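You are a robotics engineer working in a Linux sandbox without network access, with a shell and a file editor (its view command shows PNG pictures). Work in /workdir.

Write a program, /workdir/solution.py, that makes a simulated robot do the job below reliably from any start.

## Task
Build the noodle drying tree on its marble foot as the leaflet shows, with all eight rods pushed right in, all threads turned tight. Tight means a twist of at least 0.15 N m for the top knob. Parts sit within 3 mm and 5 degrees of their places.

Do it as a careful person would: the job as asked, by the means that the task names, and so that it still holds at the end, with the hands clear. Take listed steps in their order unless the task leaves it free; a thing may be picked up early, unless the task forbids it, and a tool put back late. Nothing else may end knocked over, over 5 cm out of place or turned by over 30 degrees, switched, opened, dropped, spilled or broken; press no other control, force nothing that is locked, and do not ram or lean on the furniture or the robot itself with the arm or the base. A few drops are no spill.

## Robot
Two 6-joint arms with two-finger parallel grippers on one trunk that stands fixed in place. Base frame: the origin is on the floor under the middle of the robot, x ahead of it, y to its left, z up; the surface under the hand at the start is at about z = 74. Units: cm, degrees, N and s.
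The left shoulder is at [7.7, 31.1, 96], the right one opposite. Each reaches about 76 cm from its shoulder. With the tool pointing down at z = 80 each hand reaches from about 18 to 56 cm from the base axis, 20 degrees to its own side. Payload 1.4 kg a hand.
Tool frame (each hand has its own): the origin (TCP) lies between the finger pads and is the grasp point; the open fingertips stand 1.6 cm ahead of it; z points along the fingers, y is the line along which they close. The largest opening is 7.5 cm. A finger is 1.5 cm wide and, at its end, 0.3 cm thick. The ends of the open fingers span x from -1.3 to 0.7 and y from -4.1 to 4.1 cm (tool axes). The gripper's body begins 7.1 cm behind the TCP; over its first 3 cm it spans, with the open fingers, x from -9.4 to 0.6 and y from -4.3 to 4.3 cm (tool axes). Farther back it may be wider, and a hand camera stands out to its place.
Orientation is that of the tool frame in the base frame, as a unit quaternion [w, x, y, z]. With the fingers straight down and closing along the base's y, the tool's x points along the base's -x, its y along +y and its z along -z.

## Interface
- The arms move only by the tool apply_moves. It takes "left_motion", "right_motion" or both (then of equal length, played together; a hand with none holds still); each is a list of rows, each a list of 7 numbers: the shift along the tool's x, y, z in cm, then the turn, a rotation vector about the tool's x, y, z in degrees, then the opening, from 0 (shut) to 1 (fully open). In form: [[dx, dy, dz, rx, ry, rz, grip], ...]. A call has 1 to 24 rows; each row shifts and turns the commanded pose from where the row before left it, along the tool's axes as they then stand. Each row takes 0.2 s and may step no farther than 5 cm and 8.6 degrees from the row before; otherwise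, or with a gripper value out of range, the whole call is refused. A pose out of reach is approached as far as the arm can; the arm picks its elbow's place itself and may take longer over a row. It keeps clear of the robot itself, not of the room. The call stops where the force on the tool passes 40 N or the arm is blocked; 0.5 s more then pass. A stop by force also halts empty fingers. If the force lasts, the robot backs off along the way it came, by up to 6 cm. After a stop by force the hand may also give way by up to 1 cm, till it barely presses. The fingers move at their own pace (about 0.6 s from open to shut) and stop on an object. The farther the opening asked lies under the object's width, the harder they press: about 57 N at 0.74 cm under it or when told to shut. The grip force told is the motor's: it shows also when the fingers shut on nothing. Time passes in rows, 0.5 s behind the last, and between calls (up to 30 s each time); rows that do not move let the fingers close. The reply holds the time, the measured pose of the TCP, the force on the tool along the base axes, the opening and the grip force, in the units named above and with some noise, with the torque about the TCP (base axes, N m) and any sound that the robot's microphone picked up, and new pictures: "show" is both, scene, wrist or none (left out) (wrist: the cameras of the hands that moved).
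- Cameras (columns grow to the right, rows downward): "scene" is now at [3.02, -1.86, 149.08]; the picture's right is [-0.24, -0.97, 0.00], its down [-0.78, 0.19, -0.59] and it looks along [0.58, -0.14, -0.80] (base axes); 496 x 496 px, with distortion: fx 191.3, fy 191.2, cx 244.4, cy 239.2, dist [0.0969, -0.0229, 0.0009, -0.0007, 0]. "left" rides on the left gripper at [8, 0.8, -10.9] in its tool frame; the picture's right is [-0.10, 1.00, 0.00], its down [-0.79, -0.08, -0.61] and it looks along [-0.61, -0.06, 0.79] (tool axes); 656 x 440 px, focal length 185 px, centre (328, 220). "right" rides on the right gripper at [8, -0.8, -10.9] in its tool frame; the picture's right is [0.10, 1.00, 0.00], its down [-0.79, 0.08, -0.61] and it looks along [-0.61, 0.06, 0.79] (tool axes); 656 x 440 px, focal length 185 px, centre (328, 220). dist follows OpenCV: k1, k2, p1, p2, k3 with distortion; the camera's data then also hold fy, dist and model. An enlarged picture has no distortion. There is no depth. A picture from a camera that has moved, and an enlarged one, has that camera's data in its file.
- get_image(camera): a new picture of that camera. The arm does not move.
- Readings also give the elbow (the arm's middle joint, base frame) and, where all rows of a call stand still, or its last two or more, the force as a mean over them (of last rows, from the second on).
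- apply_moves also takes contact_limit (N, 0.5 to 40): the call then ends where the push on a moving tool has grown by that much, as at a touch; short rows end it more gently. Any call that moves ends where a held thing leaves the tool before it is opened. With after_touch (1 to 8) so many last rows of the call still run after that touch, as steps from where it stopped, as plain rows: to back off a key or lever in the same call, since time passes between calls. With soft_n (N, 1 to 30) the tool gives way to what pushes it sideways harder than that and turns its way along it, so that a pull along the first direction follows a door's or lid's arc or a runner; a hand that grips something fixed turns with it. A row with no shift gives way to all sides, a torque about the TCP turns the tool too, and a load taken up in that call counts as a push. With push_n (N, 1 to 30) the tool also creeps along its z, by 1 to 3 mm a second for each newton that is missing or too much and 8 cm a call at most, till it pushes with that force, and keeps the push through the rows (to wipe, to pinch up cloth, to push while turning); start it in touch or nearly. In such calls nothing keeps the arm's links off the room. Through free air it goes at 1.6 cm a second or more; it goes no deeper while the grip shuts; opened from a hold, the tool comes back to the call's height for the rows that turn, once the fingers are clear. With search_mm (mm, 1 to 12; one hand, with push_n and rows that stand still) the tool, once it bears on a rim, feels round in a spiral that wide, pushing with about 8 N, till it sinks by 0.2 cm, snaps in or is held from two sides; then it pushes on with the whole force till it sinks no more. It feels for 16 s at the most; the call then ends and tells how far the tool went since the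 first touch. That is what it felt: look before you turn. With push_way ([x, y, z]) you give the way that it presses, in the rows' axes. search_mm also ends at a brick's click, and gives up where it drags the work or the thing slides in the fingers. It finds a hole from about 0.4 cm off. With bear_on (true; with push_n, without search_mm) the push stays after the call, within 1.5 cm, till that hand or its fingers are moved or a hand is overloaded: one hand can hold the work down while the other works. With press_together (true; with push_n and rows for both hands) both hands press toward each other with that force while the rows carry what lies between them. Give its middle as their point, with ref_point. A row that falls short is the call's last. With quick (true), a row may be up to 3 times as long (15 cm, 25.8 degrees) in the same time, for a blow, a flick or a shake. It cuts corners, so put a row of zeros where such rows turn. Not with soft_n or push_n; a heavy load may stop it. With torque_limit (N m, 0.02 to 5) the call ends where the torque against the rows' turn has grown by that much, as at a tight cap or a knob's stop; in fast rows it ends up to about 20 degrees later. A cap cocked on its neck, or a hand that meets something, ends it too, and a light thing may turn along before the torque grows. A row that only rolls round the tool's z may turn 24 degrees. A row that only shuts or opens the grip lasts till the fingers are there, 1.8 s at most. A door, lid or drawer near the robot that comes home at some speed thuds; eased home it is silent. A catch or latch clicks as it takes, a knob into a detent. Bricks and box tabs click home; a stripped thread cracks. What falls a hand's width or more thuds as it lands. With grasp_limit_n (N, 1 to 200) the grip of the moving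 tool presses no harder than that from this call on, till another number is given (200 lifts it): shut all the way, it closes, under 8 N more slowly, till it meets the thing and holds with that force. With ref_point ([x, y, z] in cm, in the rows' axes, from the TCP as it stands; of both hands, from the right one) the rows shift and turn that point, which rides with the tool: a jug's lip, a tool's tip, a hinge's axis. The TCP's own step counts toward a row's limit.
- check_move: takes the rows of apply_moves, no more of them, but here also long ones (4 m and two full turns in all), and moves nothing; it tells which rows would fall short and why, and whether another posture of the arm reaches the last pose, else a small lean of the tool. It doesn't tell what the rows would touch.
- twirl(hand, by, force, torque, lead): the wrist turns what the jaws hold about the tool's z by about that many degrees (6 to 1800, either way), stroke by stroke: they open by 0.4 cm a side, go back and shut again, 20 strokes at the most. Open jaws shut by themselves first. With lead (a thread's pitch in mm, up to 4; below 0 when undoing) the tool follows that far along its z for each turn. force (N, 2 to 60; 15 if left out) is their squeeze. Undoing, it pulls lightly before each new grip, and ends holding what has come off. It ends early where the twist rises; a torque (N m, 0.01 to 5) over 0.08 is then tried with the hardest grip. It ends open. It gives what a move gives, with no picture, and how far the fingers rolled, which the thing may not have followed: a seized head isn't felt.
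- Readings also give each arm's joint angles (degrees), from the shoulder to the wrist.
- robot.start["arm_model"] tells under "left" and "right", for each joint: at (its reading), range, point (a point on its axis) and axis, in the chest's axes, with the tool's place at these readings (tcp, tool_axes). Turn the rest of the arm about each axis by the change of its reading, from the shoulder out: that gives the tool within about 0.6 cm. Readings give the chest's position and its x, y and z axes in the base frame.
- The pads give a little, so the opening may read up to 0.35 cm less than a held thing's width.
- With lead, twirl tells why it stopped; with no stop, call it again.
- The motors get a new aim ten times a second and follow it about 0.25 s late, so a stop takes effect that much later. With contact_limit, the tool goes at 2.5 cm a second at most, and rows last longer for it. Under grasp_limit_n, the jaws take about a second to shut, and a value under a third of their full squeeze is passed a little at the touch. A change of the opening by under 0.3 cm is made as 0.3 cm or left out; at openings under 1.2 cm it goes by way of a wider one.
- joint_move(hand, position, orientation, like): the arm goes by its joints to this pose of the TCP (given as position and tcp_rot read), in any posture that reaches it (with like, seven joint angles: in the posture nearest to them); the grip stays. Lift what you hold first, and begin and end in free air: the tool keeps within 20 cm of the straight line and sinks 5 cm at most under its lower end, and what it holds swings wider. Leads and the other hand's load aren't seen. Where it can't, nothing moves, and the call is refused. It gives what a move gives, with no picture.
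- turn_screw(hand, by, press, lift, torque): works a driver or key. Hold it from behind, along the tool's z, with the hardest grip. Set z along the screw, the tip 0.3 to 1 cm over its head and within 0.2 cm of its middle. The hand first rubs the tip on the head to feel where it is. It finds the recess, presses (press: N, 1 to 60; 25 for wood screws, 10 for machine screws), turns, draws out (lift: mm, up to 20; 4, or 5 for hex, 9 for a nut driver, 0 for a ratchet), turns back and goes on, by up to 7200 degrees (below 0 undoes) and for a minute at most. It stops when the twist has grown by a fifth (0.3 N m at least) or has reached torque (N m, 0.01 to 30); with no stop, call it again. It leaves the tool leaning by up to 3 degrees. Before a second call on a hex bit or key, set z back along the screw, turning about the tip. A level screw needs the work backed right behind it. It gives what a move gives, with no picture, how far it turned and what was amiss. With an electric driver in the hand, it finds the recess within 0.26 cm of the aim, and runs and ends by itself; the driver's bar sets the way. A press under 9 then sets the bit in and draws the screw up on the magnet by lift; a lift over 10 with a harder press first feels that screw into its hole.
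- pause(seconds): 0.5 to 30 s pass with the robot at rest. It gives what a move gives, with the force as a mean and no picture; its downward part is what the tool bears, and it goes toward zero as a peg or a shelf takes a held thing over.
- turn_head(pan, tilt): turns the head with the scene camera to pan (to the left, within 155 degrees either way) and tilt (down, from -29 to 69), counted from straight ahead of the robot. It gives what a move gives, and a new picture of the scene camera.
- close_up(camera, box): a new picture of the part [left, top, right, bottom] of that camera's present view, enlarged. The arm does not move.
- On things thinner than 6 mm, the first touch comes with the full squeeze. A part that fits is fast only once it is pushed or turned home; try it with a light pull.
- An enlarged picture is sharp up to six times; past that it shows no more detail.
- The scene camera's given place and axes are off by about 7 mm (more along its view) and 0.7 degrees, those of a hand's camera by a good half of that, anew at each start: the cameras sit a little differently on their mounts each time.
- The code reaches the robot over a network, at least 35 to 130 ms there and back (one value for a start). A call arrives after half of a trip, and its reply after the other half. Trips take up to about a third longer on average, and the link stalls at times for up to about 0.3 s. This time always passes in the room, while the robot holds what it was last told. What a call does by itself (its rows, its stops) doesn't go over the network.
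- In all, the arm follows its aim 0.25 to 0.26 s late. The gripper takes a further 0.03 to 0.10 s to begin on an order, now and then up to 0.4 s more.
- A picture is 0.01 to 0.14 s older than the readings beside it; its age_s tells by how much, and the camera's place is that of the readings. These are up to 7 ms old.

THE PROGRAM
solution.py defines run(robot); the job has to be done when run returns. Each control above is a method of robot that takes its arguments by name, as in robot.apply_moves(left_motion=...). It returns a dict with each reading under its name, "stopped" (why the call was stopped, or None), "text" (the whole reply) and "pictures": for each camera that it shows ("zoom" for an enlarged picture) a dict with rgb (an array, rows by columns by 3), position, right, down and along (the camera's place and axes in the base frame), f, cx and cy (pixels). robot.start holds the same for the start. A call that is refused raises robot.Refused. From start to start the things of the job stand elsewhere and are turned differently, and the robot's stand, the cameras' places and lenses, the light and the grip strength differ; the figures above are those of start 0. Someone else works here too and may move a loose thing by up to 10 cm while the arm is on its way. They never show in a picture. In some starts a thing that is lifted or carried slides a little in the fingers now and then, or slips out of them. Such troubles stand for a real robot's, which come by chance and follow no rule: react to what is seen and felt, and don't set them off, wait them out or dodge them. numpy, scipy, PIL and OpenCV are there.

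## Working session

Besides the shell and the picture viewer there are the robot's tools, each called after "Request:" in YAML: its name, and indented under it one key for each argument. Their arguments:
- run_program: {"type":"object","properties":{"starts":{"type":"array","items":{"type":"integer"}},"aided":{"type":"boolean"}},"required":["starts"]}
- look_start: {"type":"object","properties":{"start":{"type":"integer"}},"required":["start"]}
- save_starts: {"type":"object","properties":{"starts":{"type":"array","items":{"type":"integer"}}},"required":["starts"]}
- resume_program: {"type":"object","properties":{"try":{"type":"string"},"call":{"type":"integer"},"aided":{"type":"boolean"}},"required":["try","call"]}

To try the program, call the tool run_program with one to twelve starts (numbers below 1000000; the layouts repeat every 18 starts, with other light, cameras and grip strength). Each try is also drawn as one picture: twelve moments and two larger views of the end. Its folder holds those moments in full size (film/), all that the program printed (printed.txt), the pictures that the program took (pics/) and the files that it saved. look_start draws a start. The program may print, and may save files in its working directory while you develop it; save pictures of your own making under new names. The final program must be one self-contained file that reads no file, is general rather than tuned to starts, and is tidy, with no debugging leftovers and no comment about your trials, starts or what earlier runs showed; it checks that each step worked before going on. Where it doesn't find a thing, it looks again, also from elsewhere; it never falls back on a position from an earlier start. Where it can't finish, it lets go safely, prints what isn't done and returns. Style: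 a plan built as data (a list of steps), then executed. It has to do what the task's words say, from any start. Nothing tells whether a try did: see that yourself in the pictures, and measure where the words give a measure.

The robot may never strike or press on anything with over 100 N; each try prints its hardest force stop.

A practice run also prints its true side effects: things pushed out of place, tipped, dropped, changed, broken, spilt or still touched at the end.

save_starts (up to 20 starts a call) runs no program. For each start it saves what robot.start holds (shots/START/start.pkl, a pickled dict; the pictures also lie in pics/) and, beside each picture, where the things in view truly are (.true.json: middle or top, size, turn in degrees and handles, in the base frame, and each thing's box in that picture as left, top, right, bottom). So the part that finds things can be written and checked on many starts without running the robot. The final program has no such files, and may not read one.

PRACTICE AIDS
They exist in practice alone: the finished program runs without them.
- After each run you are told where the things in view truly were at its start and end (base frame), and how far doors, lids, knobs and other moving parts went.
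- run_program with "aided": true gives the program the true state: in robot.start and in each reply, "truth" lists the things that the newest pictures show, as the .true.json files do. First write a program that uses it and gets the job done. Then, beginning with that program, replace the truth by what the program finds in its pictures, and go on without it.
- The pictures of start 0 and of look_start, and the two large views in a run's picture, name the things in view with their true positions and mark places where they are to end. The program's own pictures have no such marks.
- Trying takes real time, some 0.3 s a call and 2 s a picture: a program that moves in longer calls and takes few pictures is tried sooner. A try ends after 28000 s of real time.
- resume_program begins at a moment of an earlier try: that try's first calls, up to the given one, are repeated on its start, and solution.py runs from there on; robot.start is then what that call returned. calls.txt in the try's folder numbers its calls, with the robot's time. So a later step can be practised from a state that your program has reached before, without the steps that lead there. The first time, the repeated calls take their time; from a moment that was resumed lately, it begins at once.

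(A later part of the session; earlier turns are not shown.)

```bash
cd /workdir && cp -r src dev/src_v12 && dev/mk.sh dev/e_common.py dev/e_dbg.py && cat dev/head.py src/a_geom.py src/b_shape.py src/c_parts.py
```

```text
import contextlib
import functools
import itertools
from dataclasses import dataclass, field

import cv2
import numpy as np
from scipy.optimize import least_squares
from scipy.spatial import ConvexHull, KDTree
from scipy.spatial.distance import cdist
from scipy.spatial.transform import Rotation
# ---------------------------------------------------------------- geometry

X, Y, Z = np.eye(3)


def unit(v):
    v = np.asarray(v, float)
    return v / np.maximum(np.linalg.norm(v, axis=-1, keepdims=True), 1e-12)


def rot(degrees):
    """Rotation matrix of a rotation vector given in degrees."""
    return cv2.Rodrigues(np.radians(np.asarray(degrees, float)))[0]


def rotvec(R):
    return np.degrees(Rotation.from_matrix(R[:3, :3]).as_rotvec())


def pose(p=(0, 0, 0), R=None):
    T = np.eye(4)
    T[:3, 3] = p
    if R is not None:
        T[:3, :3] = R[:3, :3]
    return T


def shift(x=0.0, y=0.0, z=0.0):
    return pose((x, y, z))


def turn(axis, degrees):
    return pose(R=rot(np.asarray(axis, float) * degrees))


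def inv(T):
    return pose(-T[:3, :3].T @ T[:3, 3], T[:3, :3].T)


def apply(T, points):
    return np.asarray(points, float) @ T[:3, :3].T + T[:3, 3]


def nudged(T, d):
    """T shifted by d[:3] and turned about its own origin by d[3:], in the outer axes."""
    return pose(T[:3, 3] + d[:3], rot(d[3:6]) @ T[:3, :3])


def offset(T, base):
    """The nudge that takes base to T."""
    return np.r_[T[:3, 3] - base[:3, 3], rotvec(T[:3, :3] @ base[:3, :3].T)]


def frame(p, z, x=X):
    """Pose at p with its z axis along z and its x axis as near to x as can be."""
    z = unit(z)
    if np.linalg.norm(np.cross(z, x)) < 1e-6:
        x = np.roll(x, 1)
    y = unit(np.cross(z, x))
    return pose(p, np.column_stack([np.cross(y, z), y, z]))


def heading(v):
    return float(np.degrees(np.arctan2(v[1], v[0])))


def level(degrees):
    return np.array([np.cos(np.radians(degrees)), np.sin(np.radians(degrees)), 0.0])


def angle(a, b):
    return float(np.degrees(np.arccos(np.clip(unit(a) @ unit(b), -1, 1))))


def wrap(degrees, period=360.0):
    return (degrees + period / 2) % period - period / 2


def norm(v):
    return float(np.linalg.norm(v))


def twice(T):
    """The rotation of T, for both halves of a nudge."""
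    return np.kron(np.eye(2), T[:3, :3])


def doubt(shifts, turns, axes=np.eye(3)):
    """Covariance of a nudge, from standard deviations in cm and degrees along some axes."""
    deviations = np.r_[np.broadcast_to(shifts, 3), np.broadcast_to(turns, 3)]
    return twice(axes) @ np.diag(deviations ** 2.0) @ twice(axes).T


def firmness(shifts, turns, axes=np.eye(3)):
    """The inverse of that covariance; a deviation may be infinite."""
    return doubt(1 / np.asarray(shifts, float), 1 / np.asarray(turns, float), axes)
# ---------------------------------------------------------------- shapes

class Convex:
    """The convex hull of some points, as planes."""

    def __init__(self, points):
        self.points = np.asarray(points, float)
        planes = np.unique(ConvexHull(self.points).equations.round(6), axis=0)
        self.normals, self.offsets = planes[:, :3], planes[:, 3]
        self.low, self.high = self.points.min(axis=0), self.points.max(axis=0)

    def hides(self, points, eye, grow):
        """Which of the points it hides from the eye, when grown by so much."""
        start = points @ self.normals.T + self.offsets - grow
        rate = (eye - points) @ self.normals.T
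        cross = -start / np.where(np.abs(rate) < 1e-9, 1e-9, rate)
        enter = np.where(rate < 0, cross, 0).max(axis=1)
        leave = np.where(rate >= 0, cross, 1).min(axis=1)
        return np.maximum(enter, 0) < np.minimum(leave, 1)

    def distance(self, points):
        return (points @ self.normals.T + self.offsets).max(axis=-1)


def square(side, centre=(0, 0), degrees=0.0):
    corners = [level(degrees + 45 + 90 * k)[:2] * side / np.sqrt(2) for k in range(4)]
    return np.array(corners) + centre


def circle(radius, count=16):
    return np.array([level(360 * k / count)[:2] * radius for k in range(count)])


def at_height(outline, z):
    return np.column_stack([outline, np.full(len(outline), float(z))])


def block(xs, ys, zs):
    return Convex(list(itertools.product(xs, ys, zs)))


class Shape:
    """A rigid thing as the cameras see it: points on its edges, round flanks, solid pieces."""

    def __init__(self, spacing=0.15, bare=False):
        self.spacing, self.bare = spacing, bare
        self.edges, self.creased = np.zeros((0, 4, 3)), np.zeros(0, bool)
        self.flanks = np.zeros((0, 3))
        self.solids, self.core, self.slabs, self.bore = [], None, [], None

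    def add(self, rows, sharp=True):
        """Take in edge points as rows of point, tangent and the normals of the two faces."""
        self.edges = np.concatenate([self.edges, rows])
        self.creased = np.r_[self.creased, [sharp and row[2] @ row[3] < 0.85 for row in rows]]
        return self

    def edge(self, a, b, face, other_face):
        count = max(2, int(norm(b - a) / self.spacing))
        self.add([[a + (b - a) * (k + 0.5) / count, unit(b - a), unit(face), unit(other_face)]
                  for k in range(count)])

    def prism(self, outline, low, high, ends=(True, True), hollow=False):
        """The edges of an upright prism, or of a hole of that form."""
        for a, b, c in zip(outline, np.roll(outline, -1, 0), np.roll(outline, -2, 0)):
            bottom, top = at_height([a, b, c], low), at_height([a, b, c], high)
            side, following = np.cross(np.diff(top, axis=0), Z) * (-1 if hollow else 1)
            if high > low:
                self.edge(bottom[1], top[1], side, following)
            if ends[0]:
                self.edge(bottom[0], bottom[1], side, -Z)
            if ends[1]:
                self.edge(top[0], top[1], side, Z)
        return self

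    def tower(self, profile):
        """A square body about z from (side, height) points."""
        rings = [at_height(square(side), z) for side, z in profile]
        bands = [np.cross(np.roll(a, -1, 0) - a, b - a) for a, b in zip(rings, rings[1:])]
        faces = [[-Z] * 4] + bands + [[Z] * 4]
        for k, ring in enumerate(rings):
            for j in range(4):
                self.edge(ring[j], ring[(j + 1) % 4], faces[k][j], faces[k + 1][j])
        for a, b, band in zip(rings, rings[1:], bands):
            if b[0, 2] > a[0, 2]:
                self.solids.append(Convex(np.vstack([a, b])))
                for j in range(4):
                    self.edge(a[j], b[j], band[j - 1], band[j])
        return self

    def solid(self, outline, low, high):
        self.solids.append(Convex(np.vstack([at_height(outline, low), at_height(outline, high)])))
        return self

    def walls(self, outline, hole, low, high):
        """Solid pieces between an outline and a square hole in it."""
        self.bore = Convex(np.vstack([at_height(hole, low), at_height(hole, high)]))
        for a, b in zip(hole, np.roll(hole, -1, 0)):
            out = unit(a + b - 2 * hole.mean(axis=0))
            depth = (outline - a) @ out
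            points = list(outline[depth > 0])
            for p, q, u, v in zip(outline, np.roll(outline, -1, 0), depth, np.roll(depth, -1)):
                if u * v < 0:
                    points.append(p + (q - p) * u / (u - v))
            self.solid(np.array(points), low, high)
        return self

    def ring(self, T, radius, slopes, sharp=True):
        """A circular edge about T's z between two faces, given as (outward, upward) normals."""
        rows, count = [], max(28, int(6 * radius / self.spacing))
        for k in range(count):
            out = level(360 * k / count)
            faces = [unit(out * r + Z * z) for r, z in slopes]
            rows.append(np.array([out * radius, np.cross(Z, out), *faces]) @ T[:3, :3].T)
            rows[-1][0] += T[:3, 3]
        return self.add(rows, sharp)

    def lathe(self, profile, rims=()):
        """A round body about z from (radius, height) points, with sharp edges at the named ones."""
        profile = np.array(profile, float)
        steps = np.diff(profile, axis=0)
        faces = [(0, -1)] + [(dz, -dr) for dr, dz in steps] + [(0, 1)]
        for k, (r, z) in enumerate(profile):
            self.ring(shift(z=z), r, faces[k:k + 2], k in rims)
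        for (r, z), (dr, dz) in zip(profile, steps):
            if dz > 0:
                count = max(1, int(dz / self.spacing))
                part = (np.arange(count) + 0.5) / count
                rows = np.column_stack([r + dr * part, z + dz * part, np.full(count, dr / dz)])
                self.flanks = np.vstack([self.flanks, rows])
                self.solids.append(Convex(np.vstack([at_height(circle(r), z),
                                                     at_height(circle(r + dr), z + dz)])))
        return self

    def slab(self, x, y, halves, top):
        """Note a flat top on which things may lie."""
        self.slabs.append((shift(x, y, top), halves))
        return self

    def outline(self, eye):
        """Points and tangents of the edges that face an eye given in the shape's own frame."""
        points, tangents, first, second = self.edges.transpose(1, 0, 2)
        sight = unit(eye - points)
        facing = np.sort([(sight * first).sum(1), (sight * second).sum(1)], axis=0)
        shown = (facing[1] > 0) & ((facing[0] <= 0) | ((facing[0] > 0.1) & self.creased))
        points, tangents = [points[shown]], [tangents[shown]]
        radius, height, slope = self.flanks.T
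        cosine = (radius + slope * (eye[2] - height)) / max(norm(eye[:2]), 1e-6)
        real = np.abs(cosine) < 0.97
        for side in (-1, 1):
            phi = np.arctan2(eye[1], eye[0]) + side * np.arccos(cosine[real])
            out = np.column_stack([np.cos(phi), np.sin(phi), 0 * phi])
            points.append(out * radius[real, None] + height[real, None] * Z)
            tangents.append(unit(out * slope[real, None] + Z))
        return np.vstack(points), np.vstack(tangents)

    def showing(self, T, eye):
        """The part of that outline which the shape at T does not hide itself."""
        points, tangents = self.outline(apply(inv(T), eye))
        keep = slice(None) if self.bare else ~self.hides(T, apply(T, points), eye, -0.015)
        return points[keep], tangents[keep]

    def hides(self, T, points, eye, grow):
        back = inv(T)
        points, eye = apply(back, points), apply(back, eye)
        hidden, sights = np.zeros(len(points), bool), unit(points - eye)
        for solid in self.solids:
            aside = np.linalg.norm(np.cross(sights, (solid.low + solid.high) / 2 - eye), axis=1)
            near = aside < norm(solid.high - solid.low) / 2 + 2 * abs(grow)
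            if near.any():
                hidden[near] |= solid.hides(points[near], eye, grow)
        return hidden

    def lit(self, T, points, eye):
        """Which of the shape's own points are not seen through its bore, where it is too dark."""
        return ~self.bore.hides(points, apply(inv(T), eye), -0.02) if self.bore else np.ones(len(points), bool)

    def corners(self):
        return np.vstack([solid.points for solid in self.solids])

    def filling(self):
        """Points inside the piece that has the thing's colour."""
        solids, rng = self.core or self.solids, np.random.default_rng(0)
        sizes = np.array([norm(solid.high - solid.low) for solid in solids])
        picks = [solids[k].points for k in rng.choice(len(solids), 50, p=sizes / sizes.sum())]
        return np.array([rng.dirichlet(np.full(len(p), 1.5 / len(p))) @ p * 0.85 + 0.15 * p.mean(axis=0) for p in picks])

    def middle(self):
        points = np.vstack([solid.points for solid in self.core or self.solids])
        return (points.min(axis=0) + points.max(axis=0)) / 2
# ---------------------------------------------------------------- the parts and the hand

TABLE = 74.0
FOOT_HEIGHT, POST_HOLE_DEPTH, STICK_HOLE_DEPTH = 3.2, 2.4, 2.2
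STICK_HOLE = (5.0, -5.0)
SHOULDER, POST_TOP, POST_LENGTH = 15.2, 23.7, 24.9
HUB_HEIGHT, SPACER_HEIGHT, KNOB_HEIGHT = 2.6, 3.4, 3.4
ROD_LENGTH, HUB_RADIUS = 14.0, 3.0
RACK = [frame((-ROD_LENGTH / 2, 3.4 * (k - 3.5), 1.3), X, Z) for k in range(8)]
RESTS = {'rod': ('rod board', RACK),
         'stick': ('post board', [frame((-1.6 - 7 * way, 4.5, 1.3), way * X, Z) for way in (1, -1)])}


def foot_shape():
    """Origin in the middle of the top face."""
    shape = Shape(0.3).prism(square(15), -FOOT_HEIGHT, 0)
    shape.walls(square(15), square(2.48), -FOOT_HEIGHT, 0).slab(0, 0, (7.5, 7.5), 0)
    shape.slab(0, 0, (1.24, 1.24), 0).slab(*STICK_HOLE, (0.55, 0.55), 0)
    shape.spacing = 0.12
    shape.prism(square(2.48), -POST_HOLE_DEPTH, 0, (False, True), hollow=True)
    return shape.prism(square(1.09, STICK_HOLE), -STICK_HOLE_DEPTH, 0, (False, True), hollow=True)


def stick_shape():
    """Origin at the blue end."""
    shape = Shape(0.12).tower([(0.69, 0), (1, 0.3), (1, 14)]).prism(square(1), 11, 11, (True, False))
    shape.core = Shape().solid(square(0.8), 0, 11).solids
    return shape


def post_shape():
    """Origin at the thick end."""
    profile = [(2, 0), (2.4, 0.3), (2.4, SHOULDER), (1.6, SHOULDER), (1.6, POST_TOP - 0.3), (1.2, POST_TOP)]
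    return Shape(0.15).tower(profile).lathe([(0.36, POST_TOP), (0.36, POST_LENGTH)], rims=(1,))


def hub_shape(hole_turn):
    """Origin in the middle of the underside; the rods' holes face along x and y."""
    outline = np.array([apply(turn(Z, 90 * k), (3, y, 0))[:2] for k in range(4) for y in (-1.8, 1.8)])
    hole = square(1.66, degrees=hole_turn)
    shape = Shape(0.15).prism(outline, 0, HUB_HEIGHT).prism(hole, 0, HUB_HEIGHT, hollow=True)
    for k in range(4):
        mouth = frame(level(90 * k) * 3 + Z * HUB_HEIGHT / 2, level(90 * k))
        shape.ring(mouth, 0.52, [(0, 1), (0, -1)])
    return shape.walls(outline, hole, 0, HUB_HEIGHT)


def spacer_shape():
    shape = Shape(0.1).prism(square(2.57), 0, SPACER_HEIGHT)
    shape.prism(square(1.67), 0, SPACER_HEIGHT, hollow=True)
    return shape.walls(square(2.57), square(1.67), 0, SPACER_HEIGHT)


def knob_shape():
    profile = [(1.39, 0), (1.39, 1.3), (1.69, 2.0), (1.59, 2.8), (0.89, KNOB_HEIGHT)]
    return Shape(0.08).lathe(profile, rims=(0, 4))


def rod_shape():
    profile = [(0.37, 0), (0.5, 0.15), (0.5, ROD_LENGTH - 0.15), (0.37, ROD_LENGTH)]
    return Shape(0.2).lathe(profile, rims=(0, 3))


def board_shape(length, width, bars):
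    """Origin in the middle of the top face; bars run along y, given as (x, y, length, height)."""
    outline = square(1) * (length, width)
    shape = Shape(0.5).prism(outline, -1, 0).solid(outline, -1, 0).slab(0, 0, (length / 2, width / 2), 0)
    shape.core = shape.solids[:1]
    for x, y, span, height in bars:
        shape.solid(square(1) * (0.85, span) + (x, y), 0, height).slab(x, y, (0.42, span / 2), min(height, 0.8))
    return shape


def leaflet_shape(width=42.0, back=0.42):
    """Origin in the middle of the lower edge; it leans back along x. Only its lowest strip is drawn."""
    def sheet(height):
        return np.array([(0, -1, 0), (back, -1, 1), (back, 1, 1), (0, 1, 0)]) * (height, width / 2, height)

    shape, front, strip = Shape(0.4, bare=True), np.array([-1, 0, back]), sheet(5)
    for k in (0, 2, 3):
        shape.edge(strip[k], strip[(k + 1) % 4], front, -front)
    shape.core, shape.solids = ([Convex(np.vstack([sheet(h), sheet(h) + 0.3 * X]))] for h in (5, 27))
    return shape


SHAPES = {'post board': board_shape(29, 26, [(-6.1, 4.5, 3, 0.8), (2.9, 4.5, 3, 0.8), (6.7, 10, 4, 0.4)]),
          'rod board': board_shape(19, 28, [(x, 0, 26.4, 1.25) for x in (-5, 5)]),
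          'leaflet': leaflet_shape(), 'foot': foot_shape(), 'stick': stick_shape(), 'post': post_shape(),
          'dark hub': hub_shape(0), 'spacer': spacer_shape(), 'red hub': hub_shape(45),
          'knob': knob_shape(), 'rod': rod_shape()}


def kind_of(name):
    return name.rstrip(' 0123456789')


def shape_of(name):
    return SHAPES[kind_of(name)]


PLATE = Shape().solid(square(1) * (24.7, 87) + (3.65, 0), 79, 85.3)
OPEN = 7.5
FINGER_SECTIONS = [(1.6, -0.6, 0, 0.3), (0.9, -1.0, 0, 0.4), (-1.1, -2.8, 0.05, 0.75),
                   (-4.0, -5.6, 0.2, 1.95), (-6.5, -9.4, 0.3, 2.9)]
FINGER_EDGES = [((0.58, 0.33, 1.2), (0.59, 0.70, -0.9)), ((0.63, 1.03, -1.9), (0.64, 2.16, -4.6)),
                ((-0.95, -0.04, 0.9), (-4.15, 0.16, -2.6)), ((0.58, 0.04, 1.6), (0.58, 0.18, 1.6))]


@functools.cache
def gripper_shape(gap):
    """The gripper in the tool frame: the fingers' outlines and all that blocks a view."""
    shape = Shape(0.12, bare=True)
    for side in (-1, 1):
        for a, b in np.add(FINGER_EDGES, (0, gap / 2, 0)) * (1, side, 1):
            shape.edge(a, b, X - Z, Z - X)
        for pair in zip(FINGER_SECTIONS, FINGER_SECTIONS[1:]):
            shape.solids.append(Convex([(x, side * (gap / 2 + y), z) for z, back, *ys in pair
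                                        for x in (back, 0.65) for y in ys]))
    half = max(4.3, gap / 2 + 2.9)
    shape.solids.append(block((-9.4, 0.65), (-half, half), (-9.8, -6.3)))
    shape.solids.append(block((-7.4, -1.4), (-3, 3), (-22, -9.8)))
    return shape
```

Request:
run_program:
  starts: [77,82,83,84,85,86,87,88,89,90,91,92]

```text
start 77: the program ran to its end; ended at 1254 s after 726 calls; force stops 0; side effects: none; picture: runs/044_start77/film.png
truly, at the start (base frame, cm): marble foot middle [38.8, 11.3, 75.6], turned -78.0 degrees; noodle post middle [43.6, -20.7, 76.2], turned -92.0 degrees; dark hub middle [24.8, -4.7, 76.1], turned 169.0 degrees; hub spacer middle [20.9, -30.3, 76.7], turned -95.0 degrees; red hub middle [22.3, -15.4, 76.3], turned 155.0 degrees; drying rod middle [21.5, 33.1, 76.3], turned 10.0 degrees; drying rod middle [24.9, 33.7, 76.3], turned 10.0 degrees; drying rod middle [28.2, 34.4, 76.3], turned 10.0 degrees; drying rod middle [31.6, 35.0, 76.3], turned 10.0 degrees; drying rod middle [34.9, 35.6, 76.3], turned 10.0 degrees; drying rod middle [38.2, 36.2, 76.3], turned 10.0 degrees; drying rod middle [41.6, 36.8, 76.3], turned 10.0 degrees; drying rod middle [44.9, 37.4, 76.3], turned 10.0 degrees; lifting stick middle [38.2, -19.2, 76.3], turned -82.0 degrees; top knob middle [26.6, -31.6, 76.7], turned 177.0 degrees; post board middle [33.6, -20.5, 74.9], turned -93.0 degrees
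truly, at the end (base frame, cm): marble foot middle [38.8, 11.3, 75.6], turned -78.0 degrees; noodle post middle [38.8, 11.3, 87.3], turned 12.0 degrees; dark hub middle [38.8, 11.3, 91.3], turned -78.0 degrees; hub spacer middle [38.8, 11.3, 94.3], turned 102.0 degrees; red hub middle [38.8, 11.3, 97.3], turned -124.0 degrees; drying rod middle [31.9, 15.8, 97.0], turned 52.0 degrees; drying rod middle [34.2, 4.6, 96.9], turned -31.0 degrees; drying rod middle [43.3, 18.0, 96.9], turned -38.0 degrees; drying rod middle [37.3, 19.0, 91.0], turned -78.0 degrees; drying rod middle [45.5, 6.7, 96.9], turned 59.0 degrees; drying rod middle [31.1, 9.5, 91.0], turned 96.0 degrees; drying rod middle [40.4, 3.6, 91.0], turned 15.0 degrees; drying rod middle [46.4, 12.8, 91.0], turned -82.0 degrees; lifting stick middle [35.0, 5.4, 82.0], turned 102.0 degrees; top knob middle [38.8, 11.3, 100.3], turned -77.0 degrees; rod board middle [33.0, 35.2, 75.1], turned -80.0 degrees
Trouble: the spacer slipped out of the fingers.
Done: stand the lifting stick in the foot.
Done: stand the post in the foot.
Done: slide the dark hub onto the post.
Done: slide the spacer onto the post.
Done: slide the red hub onto the post.
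Done: screw the knob on tight.
Done: push four rods into the dark hub.
Done: push four rods into the red hub.
Done: make sure that all eight rods are right in.

start 82: the program ran to its end; ended at 1162 s after 689 calls; force stops 0; side effects: none; picture: runs/044_start82/film.png
truly, at the start (base frame, cm): marble foot middle [30.1, -7.5, 75.6], turned -12.0 degrees; noodle post middle [45.3, -38.7, 76.2], turned -104.0 degrees; dark hub middle [30.7, -29.9, 76.3], turned -144.0 degrees; hub spacer middle [21.5, -25.3, 76.3], turned -129.0 degrees; red hub middle [29.4, -40.9, 76.3], turned 104.0 degrees; drying rod middle [21.7, 15.5, 76.3], turned 4.0 degrees; drying rod middle [25.1, 15.7, 76.3], turned 4.0 degrees; drying rod middle [28.5, 15.9, 76.3], turned 4.0 degrees; drying rod middle [31.9, 16.2, 76.3], turned 4.0 degrees; drying rod middle [35.3, 16.4, 76.3], turned 4.0 degrees; drying rod middle [38.7, 16.6, 76.3], turned 4.0 degrees; drying rod middle [42.1, 16.8, 76.3], turned 4.0 degrees; drying rod middle [45.5, 17.0, 76.3], turned 4.0 degrees; lifting stick middle [39.8, -37.4, 76.3], turned -159.0 degrees; top knob middle [39.2, -48.0, 76.7], turned -98.0 degrees; rod board middle [33.6, 16.3, 75.1], turned -86.0 degrees
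truly, at the end (base frame, cm): marble foot middle [30.1, -7.5, 75.6], turned -12.0 degrees; noodle post middle [30.1, -7.5, 87.3], turned 78.0 degrees; dark hub middle [30.1, -7.5, 91.3], turned -12.0 degrees; hub spacer middle [30.1, -7.5, 94.3], turned 78.0 degrees; red hub middle [30.1, -7.5, 97.3], turned -148.0 degrees; drying rod middle [25.7, -0.6, 96.9], turned 29.0 degrees; drying rod middle [34.6, -14.3, 96.9], turned 42.0 degrees; drying rod middle [23.2, -11.9, 97.0], turned -51.0 degrees; drying rod middle [37.0, -3.1, 96.9], turned -61.0 degrees; drying rod middle [32.0, 0.1, 91.0], turned -21.0 degrees; drying rod middle [22.5, -5.7, 91.0], turned -100.0 degrees; drying rod middle [37.8, -9.0, 91.0], turned -102.0 degrees; drying rod middle [28.5, -15.1, 91.0], turned -11.0 degrees; lifting stick middle [34.0, -13.5, 82.0], turned 78.0 degrees; top knob middle [30.1, -7.5, 100.3], turned 59.0 degrees; post board middle [35.3, -38.8, 74.9], turned -91.0 degrees
Done: stand the lifting stick in the foot.
Done: stand the post in the foot.
Done: slide the dark hub onto the post.
Done: slide the spacer onto the post.
Done: slide the red hub onto the post.
Done: screw the knob on tight.
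Done: push four rods into the dark hub.
Done: push four rods into the red hub.
Done: make sure that all eight rods are right in.

start 83: the program ran to its end; ended at 1184 s after 724 calls; force stops 0; side effects: none; picture: runs/044_start83/film.png
truly, at the start (base frame, cm): marble foot middle [48.0, -9.6, 75.6], turned -120.0 degrees; noodle post middle [53.0, -38.3, 76.2], turned -112.0 degrees; dark hub middle [38.6, -53.9, 76.2], turned -153.0 degrees; hub spacer middle [33.3, -44.0, 76.7], turned -60.0 degrees; red hub middle [41.7, -39.0, 76.3], turned 74.0 degrees; drying rod middle [31.6, 18.8, 76.3], turned -15.0 degrees; drying rod middle [34.9, 18.0, 76.3], turned -15.0 degrees; drying rod middle [38.2, 17.1, 76.3], turned -15.0 degrees; drying rod middle [41.5, 16.3, 76.3], turned -15.0 degrees; drying rod middle [44.8, 15.4, 76.3], turned -15.0 degrees; drying rod middle [48.0, 14.5, 76.3], turned -15.0 degrees; drying rod middle [51.3, 13.7, 76.3], turned -15.0 degrees; drying rod middle [54.6, 12.8, 76.3], turned -15.0 degrees; lifting stick middle [47.5, -37.2, 76.3], turned 145.0 degrees; top knob middle [47.6, -49.3, 76.7], turned -59.0 degrees; rod board middle [43.1, 15.8, 75.1], turned -105.0 degrees
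truly, at the end (base frame, cm): marble foot middle [48.0, -9.6, 75.6], turned -120.0 degrees; noodle post middle [48.0, -9.6, 87.3], turned 60.0 degrees; dark hub middle [48.0, -9.6, 91.3], turned -30.0 degrees; hub spacer middle [48.0, -9.6, 94.3], turned -30.0 degrees; red hub middle [48.0, -9.6, 97.3], turned 105.0 degrees; drying rod middle [54.9, -13.4, 91.0], turned 62.0 degrees; drying rod middle [52.0, -2.9, 91.0], turned -34.0 degrees; drying rod middle [44.2, -16.4, 91.0], turned -28.0 degrees; drying rod middle [55.9, -7.6, 97.0], turned -77.0 degrees; drying rod middle [50.2, -17.5, 96.9], turned 18.0 degrees; drying rod middle [41.2, -5.7, 91.0], turned -117.0 degrees; drying rod middle [40.2, -11.7, 97.0], turned -74.0 degrees; drying rod middle [45.9, -1.7, 96.9], turned 6.0 degrees; lifting stick middle [41.2, -11.5, 82.0], turned 60.0 degrees; top knob middle [48.0, -9.6, 100.3], turned -11.0 degrees; post board middle [43.1, -38.8, 74.9], turned -89.0 degrees
Done: stand the lifting stick in the foot.
Done: stand the post in the foot.
Done: slide the dark hub onto the post.
Done: slide the spacer onto the post.
Done: slide the red hub onto the post.
Done: screw the knob on tight.
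Done: push four rods into the dark hub.
Done: push four rods into the red hub.
Done: make sure that all eight rods are right in.

start 84: the program ran to its end; ended at 1139 s after 678 calls; force stops 0; side effects: none; picture: runs/044_start84/film.png
truly, at the start (base frame, cm): marble foot middle [44.6, -1.2, 75.6], turned -68.0 degrees; noodle post middle [54.0, -29.7, 76.2], turned -103.0 degrees; dark hub middle [34.7, -19.3, 76.3], turned -84.0 degrees; hub spacer middle [48.1, -39.2, 76.7], turned -132.0 degrees; red hub middle [46.5, -16.8, 76.3], turned -7.0 degrees; drying rod middle [31.9, 23.0, 76.3], turned 9.0 degrees; drying rod middle [35.3, 23.6, 76.3], turned 9.0 degrees; drying rod middle [38.6, 24.2, 76.3], turned 9.0 degrees; drying rod middle [42.0, 24.7, 76.3], turned 9.0 degrees; drying rod middle [45.3, 25.3, 76.3], turned 9.0 degrees; drying rod middle [48.7, 25.8, 76.3], turned 9.0 degrees; drying rod middle [52.0, 26.4, 76.3], turned 9.0 degrees; drying rod middle [55.4, 26.9, 76.3], turned 9.0 degrees; lifting stick middle [48.5, -28.5, 76.3], turned -130.0 degrees; top knob middle [37.6, -53.5, 75.6], turned -177.0 degrees; post board middle [44.0, -30.0, 74.9], turned -90.0 degrees
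truly, at the end (base frame, cm): marble foot middle [44.6, -1.2, 75.6], turned -68.0 degrees; noodle post middle [44.6, -1.2, 87.3], turned 22.0 degrees; dark hub middle [44.6, -1.2, 91.3], turned -158.0 degrees; hub spacer middle [44.6, -1.2, 94.3], turned -67.0 degrees; red hub middle [44.6, -1.2, 97.3], turned -23.0 degrees; drying rod middle [37.1, 2.0, 96.9], turned -110.0 degrees; drying rod middle [37.3, -4.1, 91.0], turned -68.0 degrees; drying rod middle [52.1, -4.4, 96.9], turned -115.0 degrees; drying rod middle [51.9, 1.7, 91.0], turned -70.0 degrees; drying rod middle [47.6, -8.4, 91.0], turned 24.0 degrees; drying rod middle [41.6, 6.1, 91.0], turned 20.0 degrees; drying rod middle [41.4, -8.7, 97.0], turned -21.0 degrees; drying rod middle [47.7, 6.4, 96.9], turned -26.0 degrees; lifting stick middle [41.9, -7.7, 82.0], turned 22.0 degrees; top knob middle [44.6, -1.2, 100.3], turned 157.0 degrees; post board middle [44.0, -30.0, 74.9], turned -90.0 degrees
Done: stand the lifting stick in the foot.
Done: stand the post in the foot.
Done: slide the dark hub onto the post.
Done: slide the spacer onto the post.
Done: slide the red hub onto the post.
Done: screw the knob on tight.
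Done: push four rods into the dark hub.
Done: push four rods into the red hub.
Done: make sure that all eight rods are right in.

start 85: the program ran to its end; ended at 1168 s after 688 calls; force stops 0; side effects: none; picture: runs/044_start85/film.png
truly, at the start (base frame, cm): marble foot middle [37.5, 1.5, 75.6], turned -31.0 degrees; noodle post middle [43.7, -27.8, 76.2], turned -93.0 degrees; dark hub middle [25.8, -14.5, 76.3], turned 157.0 degrees; hub spacer middle [30.0, -24.3, 76.7], turned 175.0 degrees; red hub middle [20.0, -28.7, 76.1], turned 171.0 degrees; drying rod middle [23.1, 31.6, 76.3], turned -9.0 degrees; drying rod middle [26.4, 31.1, 76.3], turned -9.0 degrees; drying rod middle [29.8, 30.6, 76.3], turned -9.0 degrees; drying rod middle [33.2, 30.0, 76.3], turned -9.0 degrees; drying rod middle [36.5, 29.5, 76.3], turned -9.0 degrees; drying rod middle [39.9, 29.0, 76.3], turned -9.0 degrees; drying rod middle [43.2, 28.5, 76.3], turned -9.0 degrees; drying rod middle [46.6, 27.9, 76.3], turned -9.0 degrees; lifting stick middle [38.2, -26.8, 76.3], turned -117.0 degrees; top knob middle [37.8, -39.5, 76.7], turned -142.0 degrees; rod board middle [34.8, 29.8, 75.1], turned -99.0 degrees
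truly, at the end (base frame, cm): marble foot middle [37.5, 1.5, 75.6], turned -31.0 degrees; noodle post middle [37.5, 1.6, 87.3], turned -31.0 degrees; dark hub middle [37.5, 1.6, 91.3], turned -122.0 degrees; hub spacer middle [37.5, 1.6, 94.3], turned 149.0 degrees; red hub middle [37.5, 1.6, 97.3], turned 104.0 degrees; drying rod middle [35.5, 9.5, 97.0], turned 3.0 degrees; drying rod middle [29.5, -0.3, 97.0], turned -75.0 degrees; drying rod middle [45.4, 3.6, 97.0], turned -77.0 degrees; drying rod middle [39.4, -6.3, 97.0], turned 15.0 degrees; drying rod middle [30.8, 5.6, 91.0], turned -119.0 degrees; drying rod middle [41.6, 8.2, 91.0], turned -35.0 degrees; drying rod middle [33.4, -5.1, 91.0], turned -29.0 degrees; drying rod middle [44.2, -2.4, 91.0], turned -121.0 degrees; lifting stick middle [39.2, -5.4, 82.0], turned 59.0 degrees; top knob middle [37.5, 1.6, 100.3], turned -83.0 degrees; rod board middle [34.6, 29.8, 75.1], turned -99.0 degrees
Done: stand the lifting stick in the foot.
Done: stand the post in the foot.
Done: slide the dark hub onto the post.
Done: slide the spacer onto the post.
Done: slide the red hub onto the post.
Done: screw the knob on tight.
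Done: push four rods into the dark hub.
Done: push four rods into the red hub.
Done: make sure that all eight rods are right in.

start 86: the program ran to its end; ended at 1137 s after 700 calls; force stops 0; side effects: none; picture: runs/044_start86/film.png
truly, at the start (base frame, cm): marble foot middle [49.1, 1.5, 75.6], turned -72.0 degrees; noodle post middle [54.6, -28.8, 76.2], turned -100.0 degrees; dark hub middle [42.1, -24.5, 76.3], turned -120.0 degrees; hub spacer middle [34.1, -38.1, 76.7], turned -30.0 degrees; red hub middle [30.5, -25.0, 76.1], turned 152.0 degrees; drying rod middle [32.1, 28.7, 76.3], turned -16.0 degrees; drying rod middle [35.4, 27.8, 76.3], turned -16.0 degrees; drying rod middle [38.7, 26.9, 76.3], turned -16.0 degrees; drying rod middle [41.9, 26.0, 76.3], turned -16.0 degrees; drying rod middle [45.2, 25.1, 76.3], turned -16.0 degrees; drying rod middle [48.5, 24.1, 76.3], turned -16.0 degrees; drying rod middle [51.7, 23.2, 76.3], turned -16.0 degrees; drying rod middle [55.0, 22.3, 76.3], turned -16.0 degrees; lifting stick middle [49.1, -27.8, 76.3], turned -168.0 degrees; top knob middle [50.4, -43.6, 76.7], turned -74.0 degrees; post board middle [44.7, -29.4, 74.9], turned -89.0 degrees
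truly, at the end (base frame, cm): marble foot middle [49.1, 1.5, 75.6], turned -72.0 degrees; noodle post middle [49.1, 1.5, 87.3], turned 18.0 degrees; dark hub middle [49.1, 1.5, 91.3], turned -73.0 degrees; hub spacer middle [49.1, 1.5, 94.3], turned -73.0 degrees; red hub middle [49.1, 1.5, 97.3], turned -118.0 degrees; drying rod middle [56.3, -2.4, 96.9], turned 63.0 degrees; drying rod middle [45.2, -5.6, 96.9], turned -27.0 degrees; drying rod middle [52.8, 8.8, 97.0], turned -29.0 degrees; drying rod middle [46.8, 9.0, 91.0], turned 14.0 degrees; drying rod middle [51.4, -6.0, 91.0], turned 18.0 degrees; drying rod middle [41.7, -0.9, 91.0], turned -71.0 degrees; drying rod middle [56.7, 3.6, 91.0], turned -76.0 degrees; drying rod middle [41.9, 5.3, 96.9], turned -114.0 degrees; lifting stick middle [45.9, -4.8, 82.0], turned 17.0 degrees; top knob middle [49.1, 1.5, 100.3], turned -47.0 degrees; post board middle [44.7, -29.4, 74.9], turned -89.0 degrees
Done: stand the lifting stick in the foot.
Done: stand the post in the foot.
Done: slide the dark hub onto the post.
Done: slide the spacer onto the post.
Done: slide the red hub onto the post.
Done: screw the knob on tight.
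Done: push four rods into the dark hub.
Done: push four rods into the red hub.
Done: make sure that all eight rods are right in.

start 87: the program ran to its end; ended at 1296 s after 757 calls; force stops 0; side effects: none; picture: runs/044_start87/film.png
truly, at the start (base frame, cm): marble foot middle [44.8, -1.3, 75.6], turned -84.0 degrees; noodle post middle [50.2, -28.7, 76.2], turned -86.0 degrees; dark hub middle [32.0, -16.0, 76.3], turned -105.0 degrees; hub spacer middle [43.3, -46.5, 75.3], turned 70.0 degrees; red hub middle [27.1, -34.7, 76.2], turned 21.0 degrees; drying rod middle [27.6, 23.6, 76.3], turned 3.0 degrees; drying rod middle [31.0, 23.8, 76.3], turned 3.0 degrees; drying rod middle [34.4, 23.9, 76.3], turned 3.0 degrees; drying rod middle [37.8, 24.1, 76.3], turned 3.0 degrees; drying rod middle [41.2, 24.3, 76.3], turned 3.0 degrees; drying rod middle [44.6, 24.5, 76.3], turned 3.0 degrees; drying rod middle [48.0, 24.6, 76.3], turned 3.0 degrees; drying rod middle [51.4, 24.8, 76.3], turned 3.0 degrees; lifting stick middle [44.7, -27.9, 76.3], turned -80.0 degrees; top knob middle [30.6, -42.2, 76.7], turned -76.0 degrees; post board middle [40.3, -29.7, 74.9], turned -87.0 degrees
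truly, at the end (base frame, cm): marble foot middle [44.8, -1.3, 75.6], turned -84.0 degrees; noodle post middle [44.8, -1.2, 87.3], turned 6.0 degrees; dark hub middle [44.8, -1.2, 91.3], turned -174.0 degrees; hub spacer middle [44.8, -1.2, 94.3], turned 6.0 degrees; red hub middle [44.8, -1.2, 97.3], turned 51.0 degrees; drying rod middle [51.0, -6.5, 96.9], turned 51.0 degrees; drying rod middle [39.7, -7.6, 97.0], turned -37.0 degrees; drying rod middle [38.5, 4.0, 97.0], turned 45.0 degrees; drying rod middle [44.2, 6.6, 91.0], turned 3.0 degrees; drying rod middle [52.6, -0.7, 91.0], turned -88.0 degrees; drying rod middle [45.4, -9.0, 91.0], turned 5.0 degrees; drying rod middle [37.0, -2.0, 91.0], turned -82.0 degrees; drying rod middle [49.9, 5.2, 96.9], turned -40.0 degrees; lifting stick middle [40.3, -6.8, 82.0], turned 6.0 degrees; top knob middle [44.8, -1.2, 100.3], turned 82.0 degrees; post board middle [40.3, -29.7, 74.9], turned -87.0 degrees
Done: stand the lifting stick in the foot.
Done: stand the post in the foot.
Done: slide the dark hub onto the post.
Done: slide the spacer onto the post.
Done: slide the red hub onto the post.
Done: screw the knob on tight.
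Done: push four rods into the dark hub.
Done: push four rods into the red hub.
Done: make sure that all eight rods are right in.

start 88: the program ran to its end; ended at 528 s after 337 calls; force stops 0; side effects: none; picture: runs/044_start88/film.png
truly, at the start (base frame, cm): marble foot middle [38.5, -8.1, 75.6], turned -73.0 degrees; noodle post middle [42.9, -37.6, 76.2], turned -96.0 degrees; dark hub middle [27.1, -29.7, 76.3], turned 4.0 degrees; hub spacer middle [17.9, -24.0, 75.3], turned -17.0 degrees; red hub middle [20.2, -37.9, 76.3], turned -18.0 degrees; drying rod middle [23.4, 19.9, 76.3], turned -1.0 degrees; drying rod middle [26.8, 19.8, 76.3], turned -1.0 degrees; drying rod middle [30.2, 19.8, 76.3], turned -1.0 degrees; drying rod middle [33.6, 19.7, 76.3], turned -1.0 degrees; drying rod middle [37.0, 19.6, 76.3], turned -1.0 degrees; drying rod middle [40.4, 19.6, 76.3], turned -1.0 degrees; drying rod middle [43.8, 19.5, 76.3], turned -1.0 degrees; drying rod middle [47.2, 19.5, 76.3], turned -1.0 degrees; lifting stick middle [37.5, -36.1, 76.3], turned -107.0 degrees; top knob middle [28.2, -38.0, 76.7], turned 146.0 degrees; rod board middle [35.3, 19.7, 75.1], turned -91.0 degrees
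truly, at the end (base frame, cm): marble foot middle [38.5, -8.1, 75.6], turned -73.0 degrees; noodle post middle [38.5, -8.1, 87.3], turned 18.0 degrees; dark hub middle [38.5, -8.1, 91.3], turned 17.0 degrees; hub spacer middle [38.5, -8.0, 94.3], turned 18.0 degrees; red hub middle [38.5, -8.1, 97.3], turned 153.0 degrees; drying rod middle [23.4, 19.9, 76.3], turned -1.0 degrees; drying rod middle [26.8, 19.8, 76.3], turned -1.0 degrees; drying rod middle [30.2, 19.8, 76.3], turned -1.0 degrees; drying rod middle [33.6, 19.7, 76.3], turned -1.0 degrees; drying rod middle [37.0, 19.6, 76.3], turned -1.0 degrees; drying rod middle [40.4, 19.6, 76.3], turned -1.0 degrees; drying rod middle [43.8, 19.5, 76.3], turned -1.0 degrees; drying rod middle [47.2, 19.5, 76.3], turned -1.0 degrees; lifting stick middle [35.1, -14.3, 82.0], turned 107.0 degrees; top knob middle [37.5, -38.3, 76.9], turned 14.0 degrees; post board middle [32.9, -37.2, 74.9], turned -94.0 degrees
Done: stand the lifting stick in the foot.
Done: stand the post in the foot.
Done: slide the dark hub onto the post.
Done: slide the spacer onto the post.
Done: slide the red hub onto the post.
Trouble: the knob slipped out of the fingers.
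Trouble: the knob is not where it was.
Trouble: the knob is not where it was.
Trouble: the knob is not where it was.
Trouble: the knob is not where it was.
Trouble: the knob is not where it was.
Stopped: the knob is not where it was.
Not done: screw the knob on tight.
Not done: push four rods into the dark hub.
Not done: push four rods into the red hub.
Not done: make sure that all eight rods are right in.

start 89: the program ran to its end; ended at 1284 s after 790 calls; force stops 0; side effects: none; picture: runs/044_start89/film.png
truly, at the start (base frame, cm): marble foot middle [45.3, -10.0, 75.6], turned -98.0 degrees; noodle post middle [48.7, -39.6, 76.2], turned -94.0 degrees; dark hub middle [34.5, -29.4, 76.3], turned 13.0 degrees; hub spacer middle [33.2, -49.7, 76.7], turned 65.0 degrees; red hub middle [24.7, -41.2, 76.1], turned -101.0 degrees; drying rod middle [26.0, 14.6, 76.3], turned 0.0 degrees; drying rod middle [29.4, 14.6, 76.3], turned 0.0 degrees; drying rod middle [32.8, 14.6, 76.3], turned 0.0 degrees; drying rod middle [36.2, 14.6, 76.3], turned 0.0 degrees; drying rod middle [39.6, 14.6, 76.3], turned 0.0 degrees; drying rod middle [43.0, 14.6, 76.3], turned 0.0 degrees; drying rod middle [46.4, 14.6, 76.3], turned 0.0 degrees; drying rod middle [49.8, 14.6, 76.3], turned 0.0 degrees; lifting stick middle [43.1, -38.9, 76.3], turned -139.0 degrees; top knob middle [43.5, -51.0, 76.7], turned 154.0 degrees; rod board middle [37.9, 14.6, 75.1], turned -90.0 degrees
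truly, at the end (base frame, cm): marble foot middle [45.3, -10.0, 75.6], turned -98.0 degrees; noodle post middle [45.4, -9.9, 87.3], turned -8.0 degrees; dark hub middle [45.3, -9.9, 91.3], turned 82.0 degrees; hub spacer middle [45.3, -10.0, 94.3], turned 172.0 degrees; red hub middle [45.3, -9.9, 97.3], turned -53.0 degrees; drying rod middle [50.1, -16.6, 96.9], turned 36.0 degrees; drying rod middle [38.8, -14.8, 96.9], turned -52.0 degrees; drying rod middle [51.8, -5.0, 97.0], turned -54.0 degrees; drying rod middle [40.4, -3.5, 96.9], turned 34.0 degrees; drying rod middle [46.6, -2.2, 91.0], turned -11.0 degrees; drying rod middle [53.1, -11.1, 91.0], turned -98.0 degrees; drying rod middle [44.1, -17.7, 91.0], turned -8.0 degrees; drying rod middle [37.6, -8.9, 91.0], turned -93.0 degrees; lifting stick middle [39.7, -14.3, 82.0], turned -9.0 degrees; top knob middle [45.4, -9.9, 100.3], turned -101.0 degrees; post board middle [38.8, -40.9, 74.9], turned -85.0 degrees
Done: stand the lifting stick in the foot.
Done: stand the post in the foot.
Done: slide the dark hub onto the post.
Done: slide the spacer onto the post.
Done: slide the red hub onto the post.
Done: screw the knob on tight.
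Done: push four rods into the dark hub.
Done: push four rods into the red hub.
Done: make sure that all eight rods are right in.

start 90: the program ran to its end; ended at 1192 s after 724 calls; force stops 0; side effects: none; picture: runs/044_start90/film.png
truly, at the start (base frame, cm): marble foot middle [48.9, -7.3, 75.6], turned -95.0 degrees; noodle post middle [53.1, -34.8, 76.2], turned -95.0 degrees; dark hub middle [36.0, -29.0, 76.3], turned 134.0 degrees; hub spacer middle [34.2, -48.2, 76.7], turned -55.0 degrees; red hub middle [31.3, -39.2, 76.3], turned -179.0 degrees; drying rod middle [32.1, 20.7, 76.3], turned -5.0 degrees; drying rod middle [35.5, 20.4, 76.3], turned -5.0 degrees; drying rod middle [38.9, 20.1, 76.3], turned -5.0 degrees; drying rod middle [42.3, 19.9, 76.3], turned -5.0 degrees; drying rod middle [45.7, 19.6, 76.3], turned -5.0 degrees; drying rod middle [49.1, 19.3, 76.3], turned -5.0 degrees; drying rod middle [52.5, 19.0, 76.3], turned -5.0 degrees; drying rod middle [55.8, 18.7, 76.3], turned -5.0 degrees; lifting stick middle [47.6, -33.6, 76.3], turned 142.0 degrees; top knob middle [48.1, -45.8, 76.7], turned -169.0 degrees; post board middle [43.1, -35.1, 74.9], turned -91.0 degrees
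truly, at the end (base frame, cm): marble foot middle [48.9, -7.3, 75.6], turned -95.0 degrees; noodle post middle [48.9, -7.3, 87.3], turned -5.0 degrees; dark hub middle [48.9, -7.3, 91.3], turned 175.0 degrees; hub spacer middle [48.9, -7.2, 94.3], turned -95.0 degrees; red hub middle [48.9, -7.3, 97.3], turned -50.0 degrees; drying rod middle [54.1, -13.5, 96.9], turned 44.0 degrees; drying rod middle [55.2, -2.2, 97.0], turned -53.0 degrees; drying rod middle [41.1, -6.7, 91.0], turned -93.0 degrees; drying rod middle [49.7, 0.5, 91.0], turned -8.0 degrees; drying rod middle [48.4, -15.1, 91.0], turned -2.0 degrees; drying rod middle [42.6, -12.5, 96.9], turned -49.0 degrees; drying rod middle [43.5, -1.1, 96.9], turned 37.0 degrees; lifting stick middle [43.5, -11.9, 82.0], turned -5.0 degrees; top knob middle [48.9, -7.3, 100.3], turned -127.0 degrees; post board middle [43.1, -35.1, 74.9], turned -91.0 degrees
Done: stand the lifting stick in the foot.
Done: stand the post in the foot.
Trouble: the dark hub slipped out of the fingers.
Done: slide the dark hub onto the post.
Done: slide the spacer onto the post.
Done: slide the red hub onto the post.
Done: screw the knob on tight.
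Done: push four rods into the dark hub.
Done: push four rods into the red hub.
Done: make sure that all eight rods are right in.

start 91: the program ran to its end; ended at 1151 s after 669 calls; force stops 0; side effects: none; picture: runs/044_start91/film.png
truly, at the start (base frame, cm): marble foot middle [45.5, -11.1, 75.6], turned -122.0 degrees; noodle post middle [49.0, -39.7, 76.2], turned -97.0 degrees; dark hub middle [28.6, -29.0, 76.3], turned 10.0 degrees; hub spacer middle [36.4, -30.9, 76.7], turned -139.0 degrees; red hub middle [34.1, -50.5, 76.3], turned -39.0 degrees; drying rod middle [27.8, 14.9, 76.3], turned -6.0 degrees; drying rod middle [31.2, 14.5, 76.3], turned -6.0 degrees; drying rod middle [34.5, 14.1, 76.3], turned -6.0 degrees; drying rod middle [37.9, 13.7, 76.3], turned -6.0 degrees; drying rod middle [41.3, 13.4, 76.3], turned -6.0 degrees; drying rod middle [44.7, 13.0, 76.3], turned -6.0 degrees; drying rod middle [48.0, 12.6, 76.3], turned -6.0 degrees; drying rod middle [51.4, 12.3, 76.3], turned -6.0 degrees; lifting stick middle [43.5, -38.5, 76.3], turned -148.0 degrees; top knob middle [40.5, -64.3, 75.6], turned 138.0 degrees; rod board middle [39.6, 13.6, 75.1], turned -96.0 degrees
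truly, at the end (base frame, cm): marble foot middle [45.5, -11.1, 75.6], turned -122.0 degrees; noodle post middle [45.5, -11.1, 87.3], turned 58.0 degrees; dark hub middle [45.5, -11.1, 91.3], turned 58.0 degrees; hub spacer middle [45.5, -11.1, 94.3], turned -32.0 degrees; red hub middle [45.5, -11.1, 97.3], turned 13.0 degrees; drying rod middle [52.1, -15.3, 91.0], turned 58.0 degrees; drying rod middle [47.1, -19.1, 96.9], turned 13.0 degrees; drying rod middle [43.7, -3.1, 97.0], turned 11.0 degrees; drying rod middle [41.5, -17.8, 91.0], turned -30.0 degrees; drying rod middle [49.7, -4.5, 91.0], turned -36.0 degrees; drying rod middle [53.5, -9.4, 97.0], turned -80.0 degrees; drying rod middle [38.8, -7.0, 91.0], turned -119.0 degrees; drying rod middle [37.5, -12.9, 97.0], turned -76.0 degrees; lifting stick middle [38.7, -12.7, 82.0], turned -32.0 degrees; top knob middle [45.5, -11.1, 100.3], turned 150.0 degrees; post board middle [39.0, -40.0, 74.9], turned -90.0 degrees
Done: stand the lifting stick in the foot.
Done: stand the post in the foot.
Done: slide the dark hub onto the post.
Done: slide the spacer onto the post.
Done: slide the red hub onto the post.
Done: screw the knob on tight.
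Done: push four rods into the dark hub.
Done: push four rods into the red hub.
Done: make sure that all eight rods are right in.

start 92: the program ran to its end; ended at 1279 s after 788 calls; force stops 0; side effects: none; picture: runs/044_start92/film.png
truly, at the start (base frame, cm): marble foot middle [40.8, 4.9, 75.6], turned -51.0 degrees; noodle post middle [46.1, -24.4, 76.2], turned -93.0 degrees; dark hub middle [25.6, -14.3, 76.3], turned 43.0 degrees; hub spacer middle [41.7, -39.3, 76.7], turned -21.0 degrees; red hub middle [34.1, -23.2, 76.3], turned 13.0 degrees; drying rod middle [23.1, 28.8, 76.3], turned -1.0 degrees; drying rod middle [26.5, 28.8, 76.3], turned -1.0 degrees; drying rod middle [29.9, 28.7, 76.3], turned -1.0 degrees; drying rod middle [33.2, 28.6, 76.3], turned -1.0 degrees; drying rod middle [36.6, 28.6, 76.3], turned -1.0 degrees; drying rod middle [40.0, 28.5, 76.3], turned -1.0 degrees; drying rod middle [43.4, 28.4, 76.3], turned -1.0 degrees; drying rod middle [46.8, 28.4, 76.3], turned -1.0 degrees; lifting stick middle [40.5, -23.9, 76.3], turned -134.0 degrees; top knob middle [32.2, -37.8, 76.7], turned -110.0 degrees; rod board middle [34.9, 28.6, 75.1], turned -91.0 degrees
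truly, at the end (base frame, cm): marble foot middle [40.8, 4.9, 75.6], turned -51.0 degrees; noodle post middle [40.7, 4.9, 87.3], turned 39.0 degrees; dark hub middle [40.7, 4.9, 91.3], turned 128.0 degrees; hub spacer middle [40.7, 4.9, 94.3], turned 39.0 degrees; red hub middle [40.7, 4.9, 97.3], turned 84.0 degrees; drying rod middle [32.5, 5.9, 97.0], turned -91.0 degrees; drying rod middle [41.7, 13.0, 97.0], turned -9.0 degrees; drying rod middle [39.7, -3.2, 96.9], turned 172.0 degrees; drying rod middle [48.8, 4.0, 97.0], turned -98.0 degrees; drying rod middle [34.7, -0.1, 91.0], turned -43.0 degrees; drying rod middle [35.9, 11.1, 91.0], turned 36.0 degrees; drying rod middle [46.9, 9.7, 91.0], turned -54.0 degrees; drying rod middle [45.5, -1.3, 91.0], turned 38.0 degrees; lifting stick middle [40.1, -2.1, 82.0], turned 39.0 degrees; top knob middle [40.7, 4.9, 100.3], turned -92.0 degrees; rod board middle [35.1, 28.6, 75.1], turned -91.0 degrees
Done: stand the lifting stick in the foot.
Done: stand the post in the foot.
Done: slide the dark hub onto the post.
Done: slide the spacer onto the post.
Done: slide the red hub onto the post.
Trouble: the knob is not where it was.
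Done: screw the knob on tight.
Done: push four rods into the dark hub.
Trouble: the rod 3 slipped out of the fingers.
Done: push four rods into the red hub.
Done: make sure that all eight rods are right in.
```

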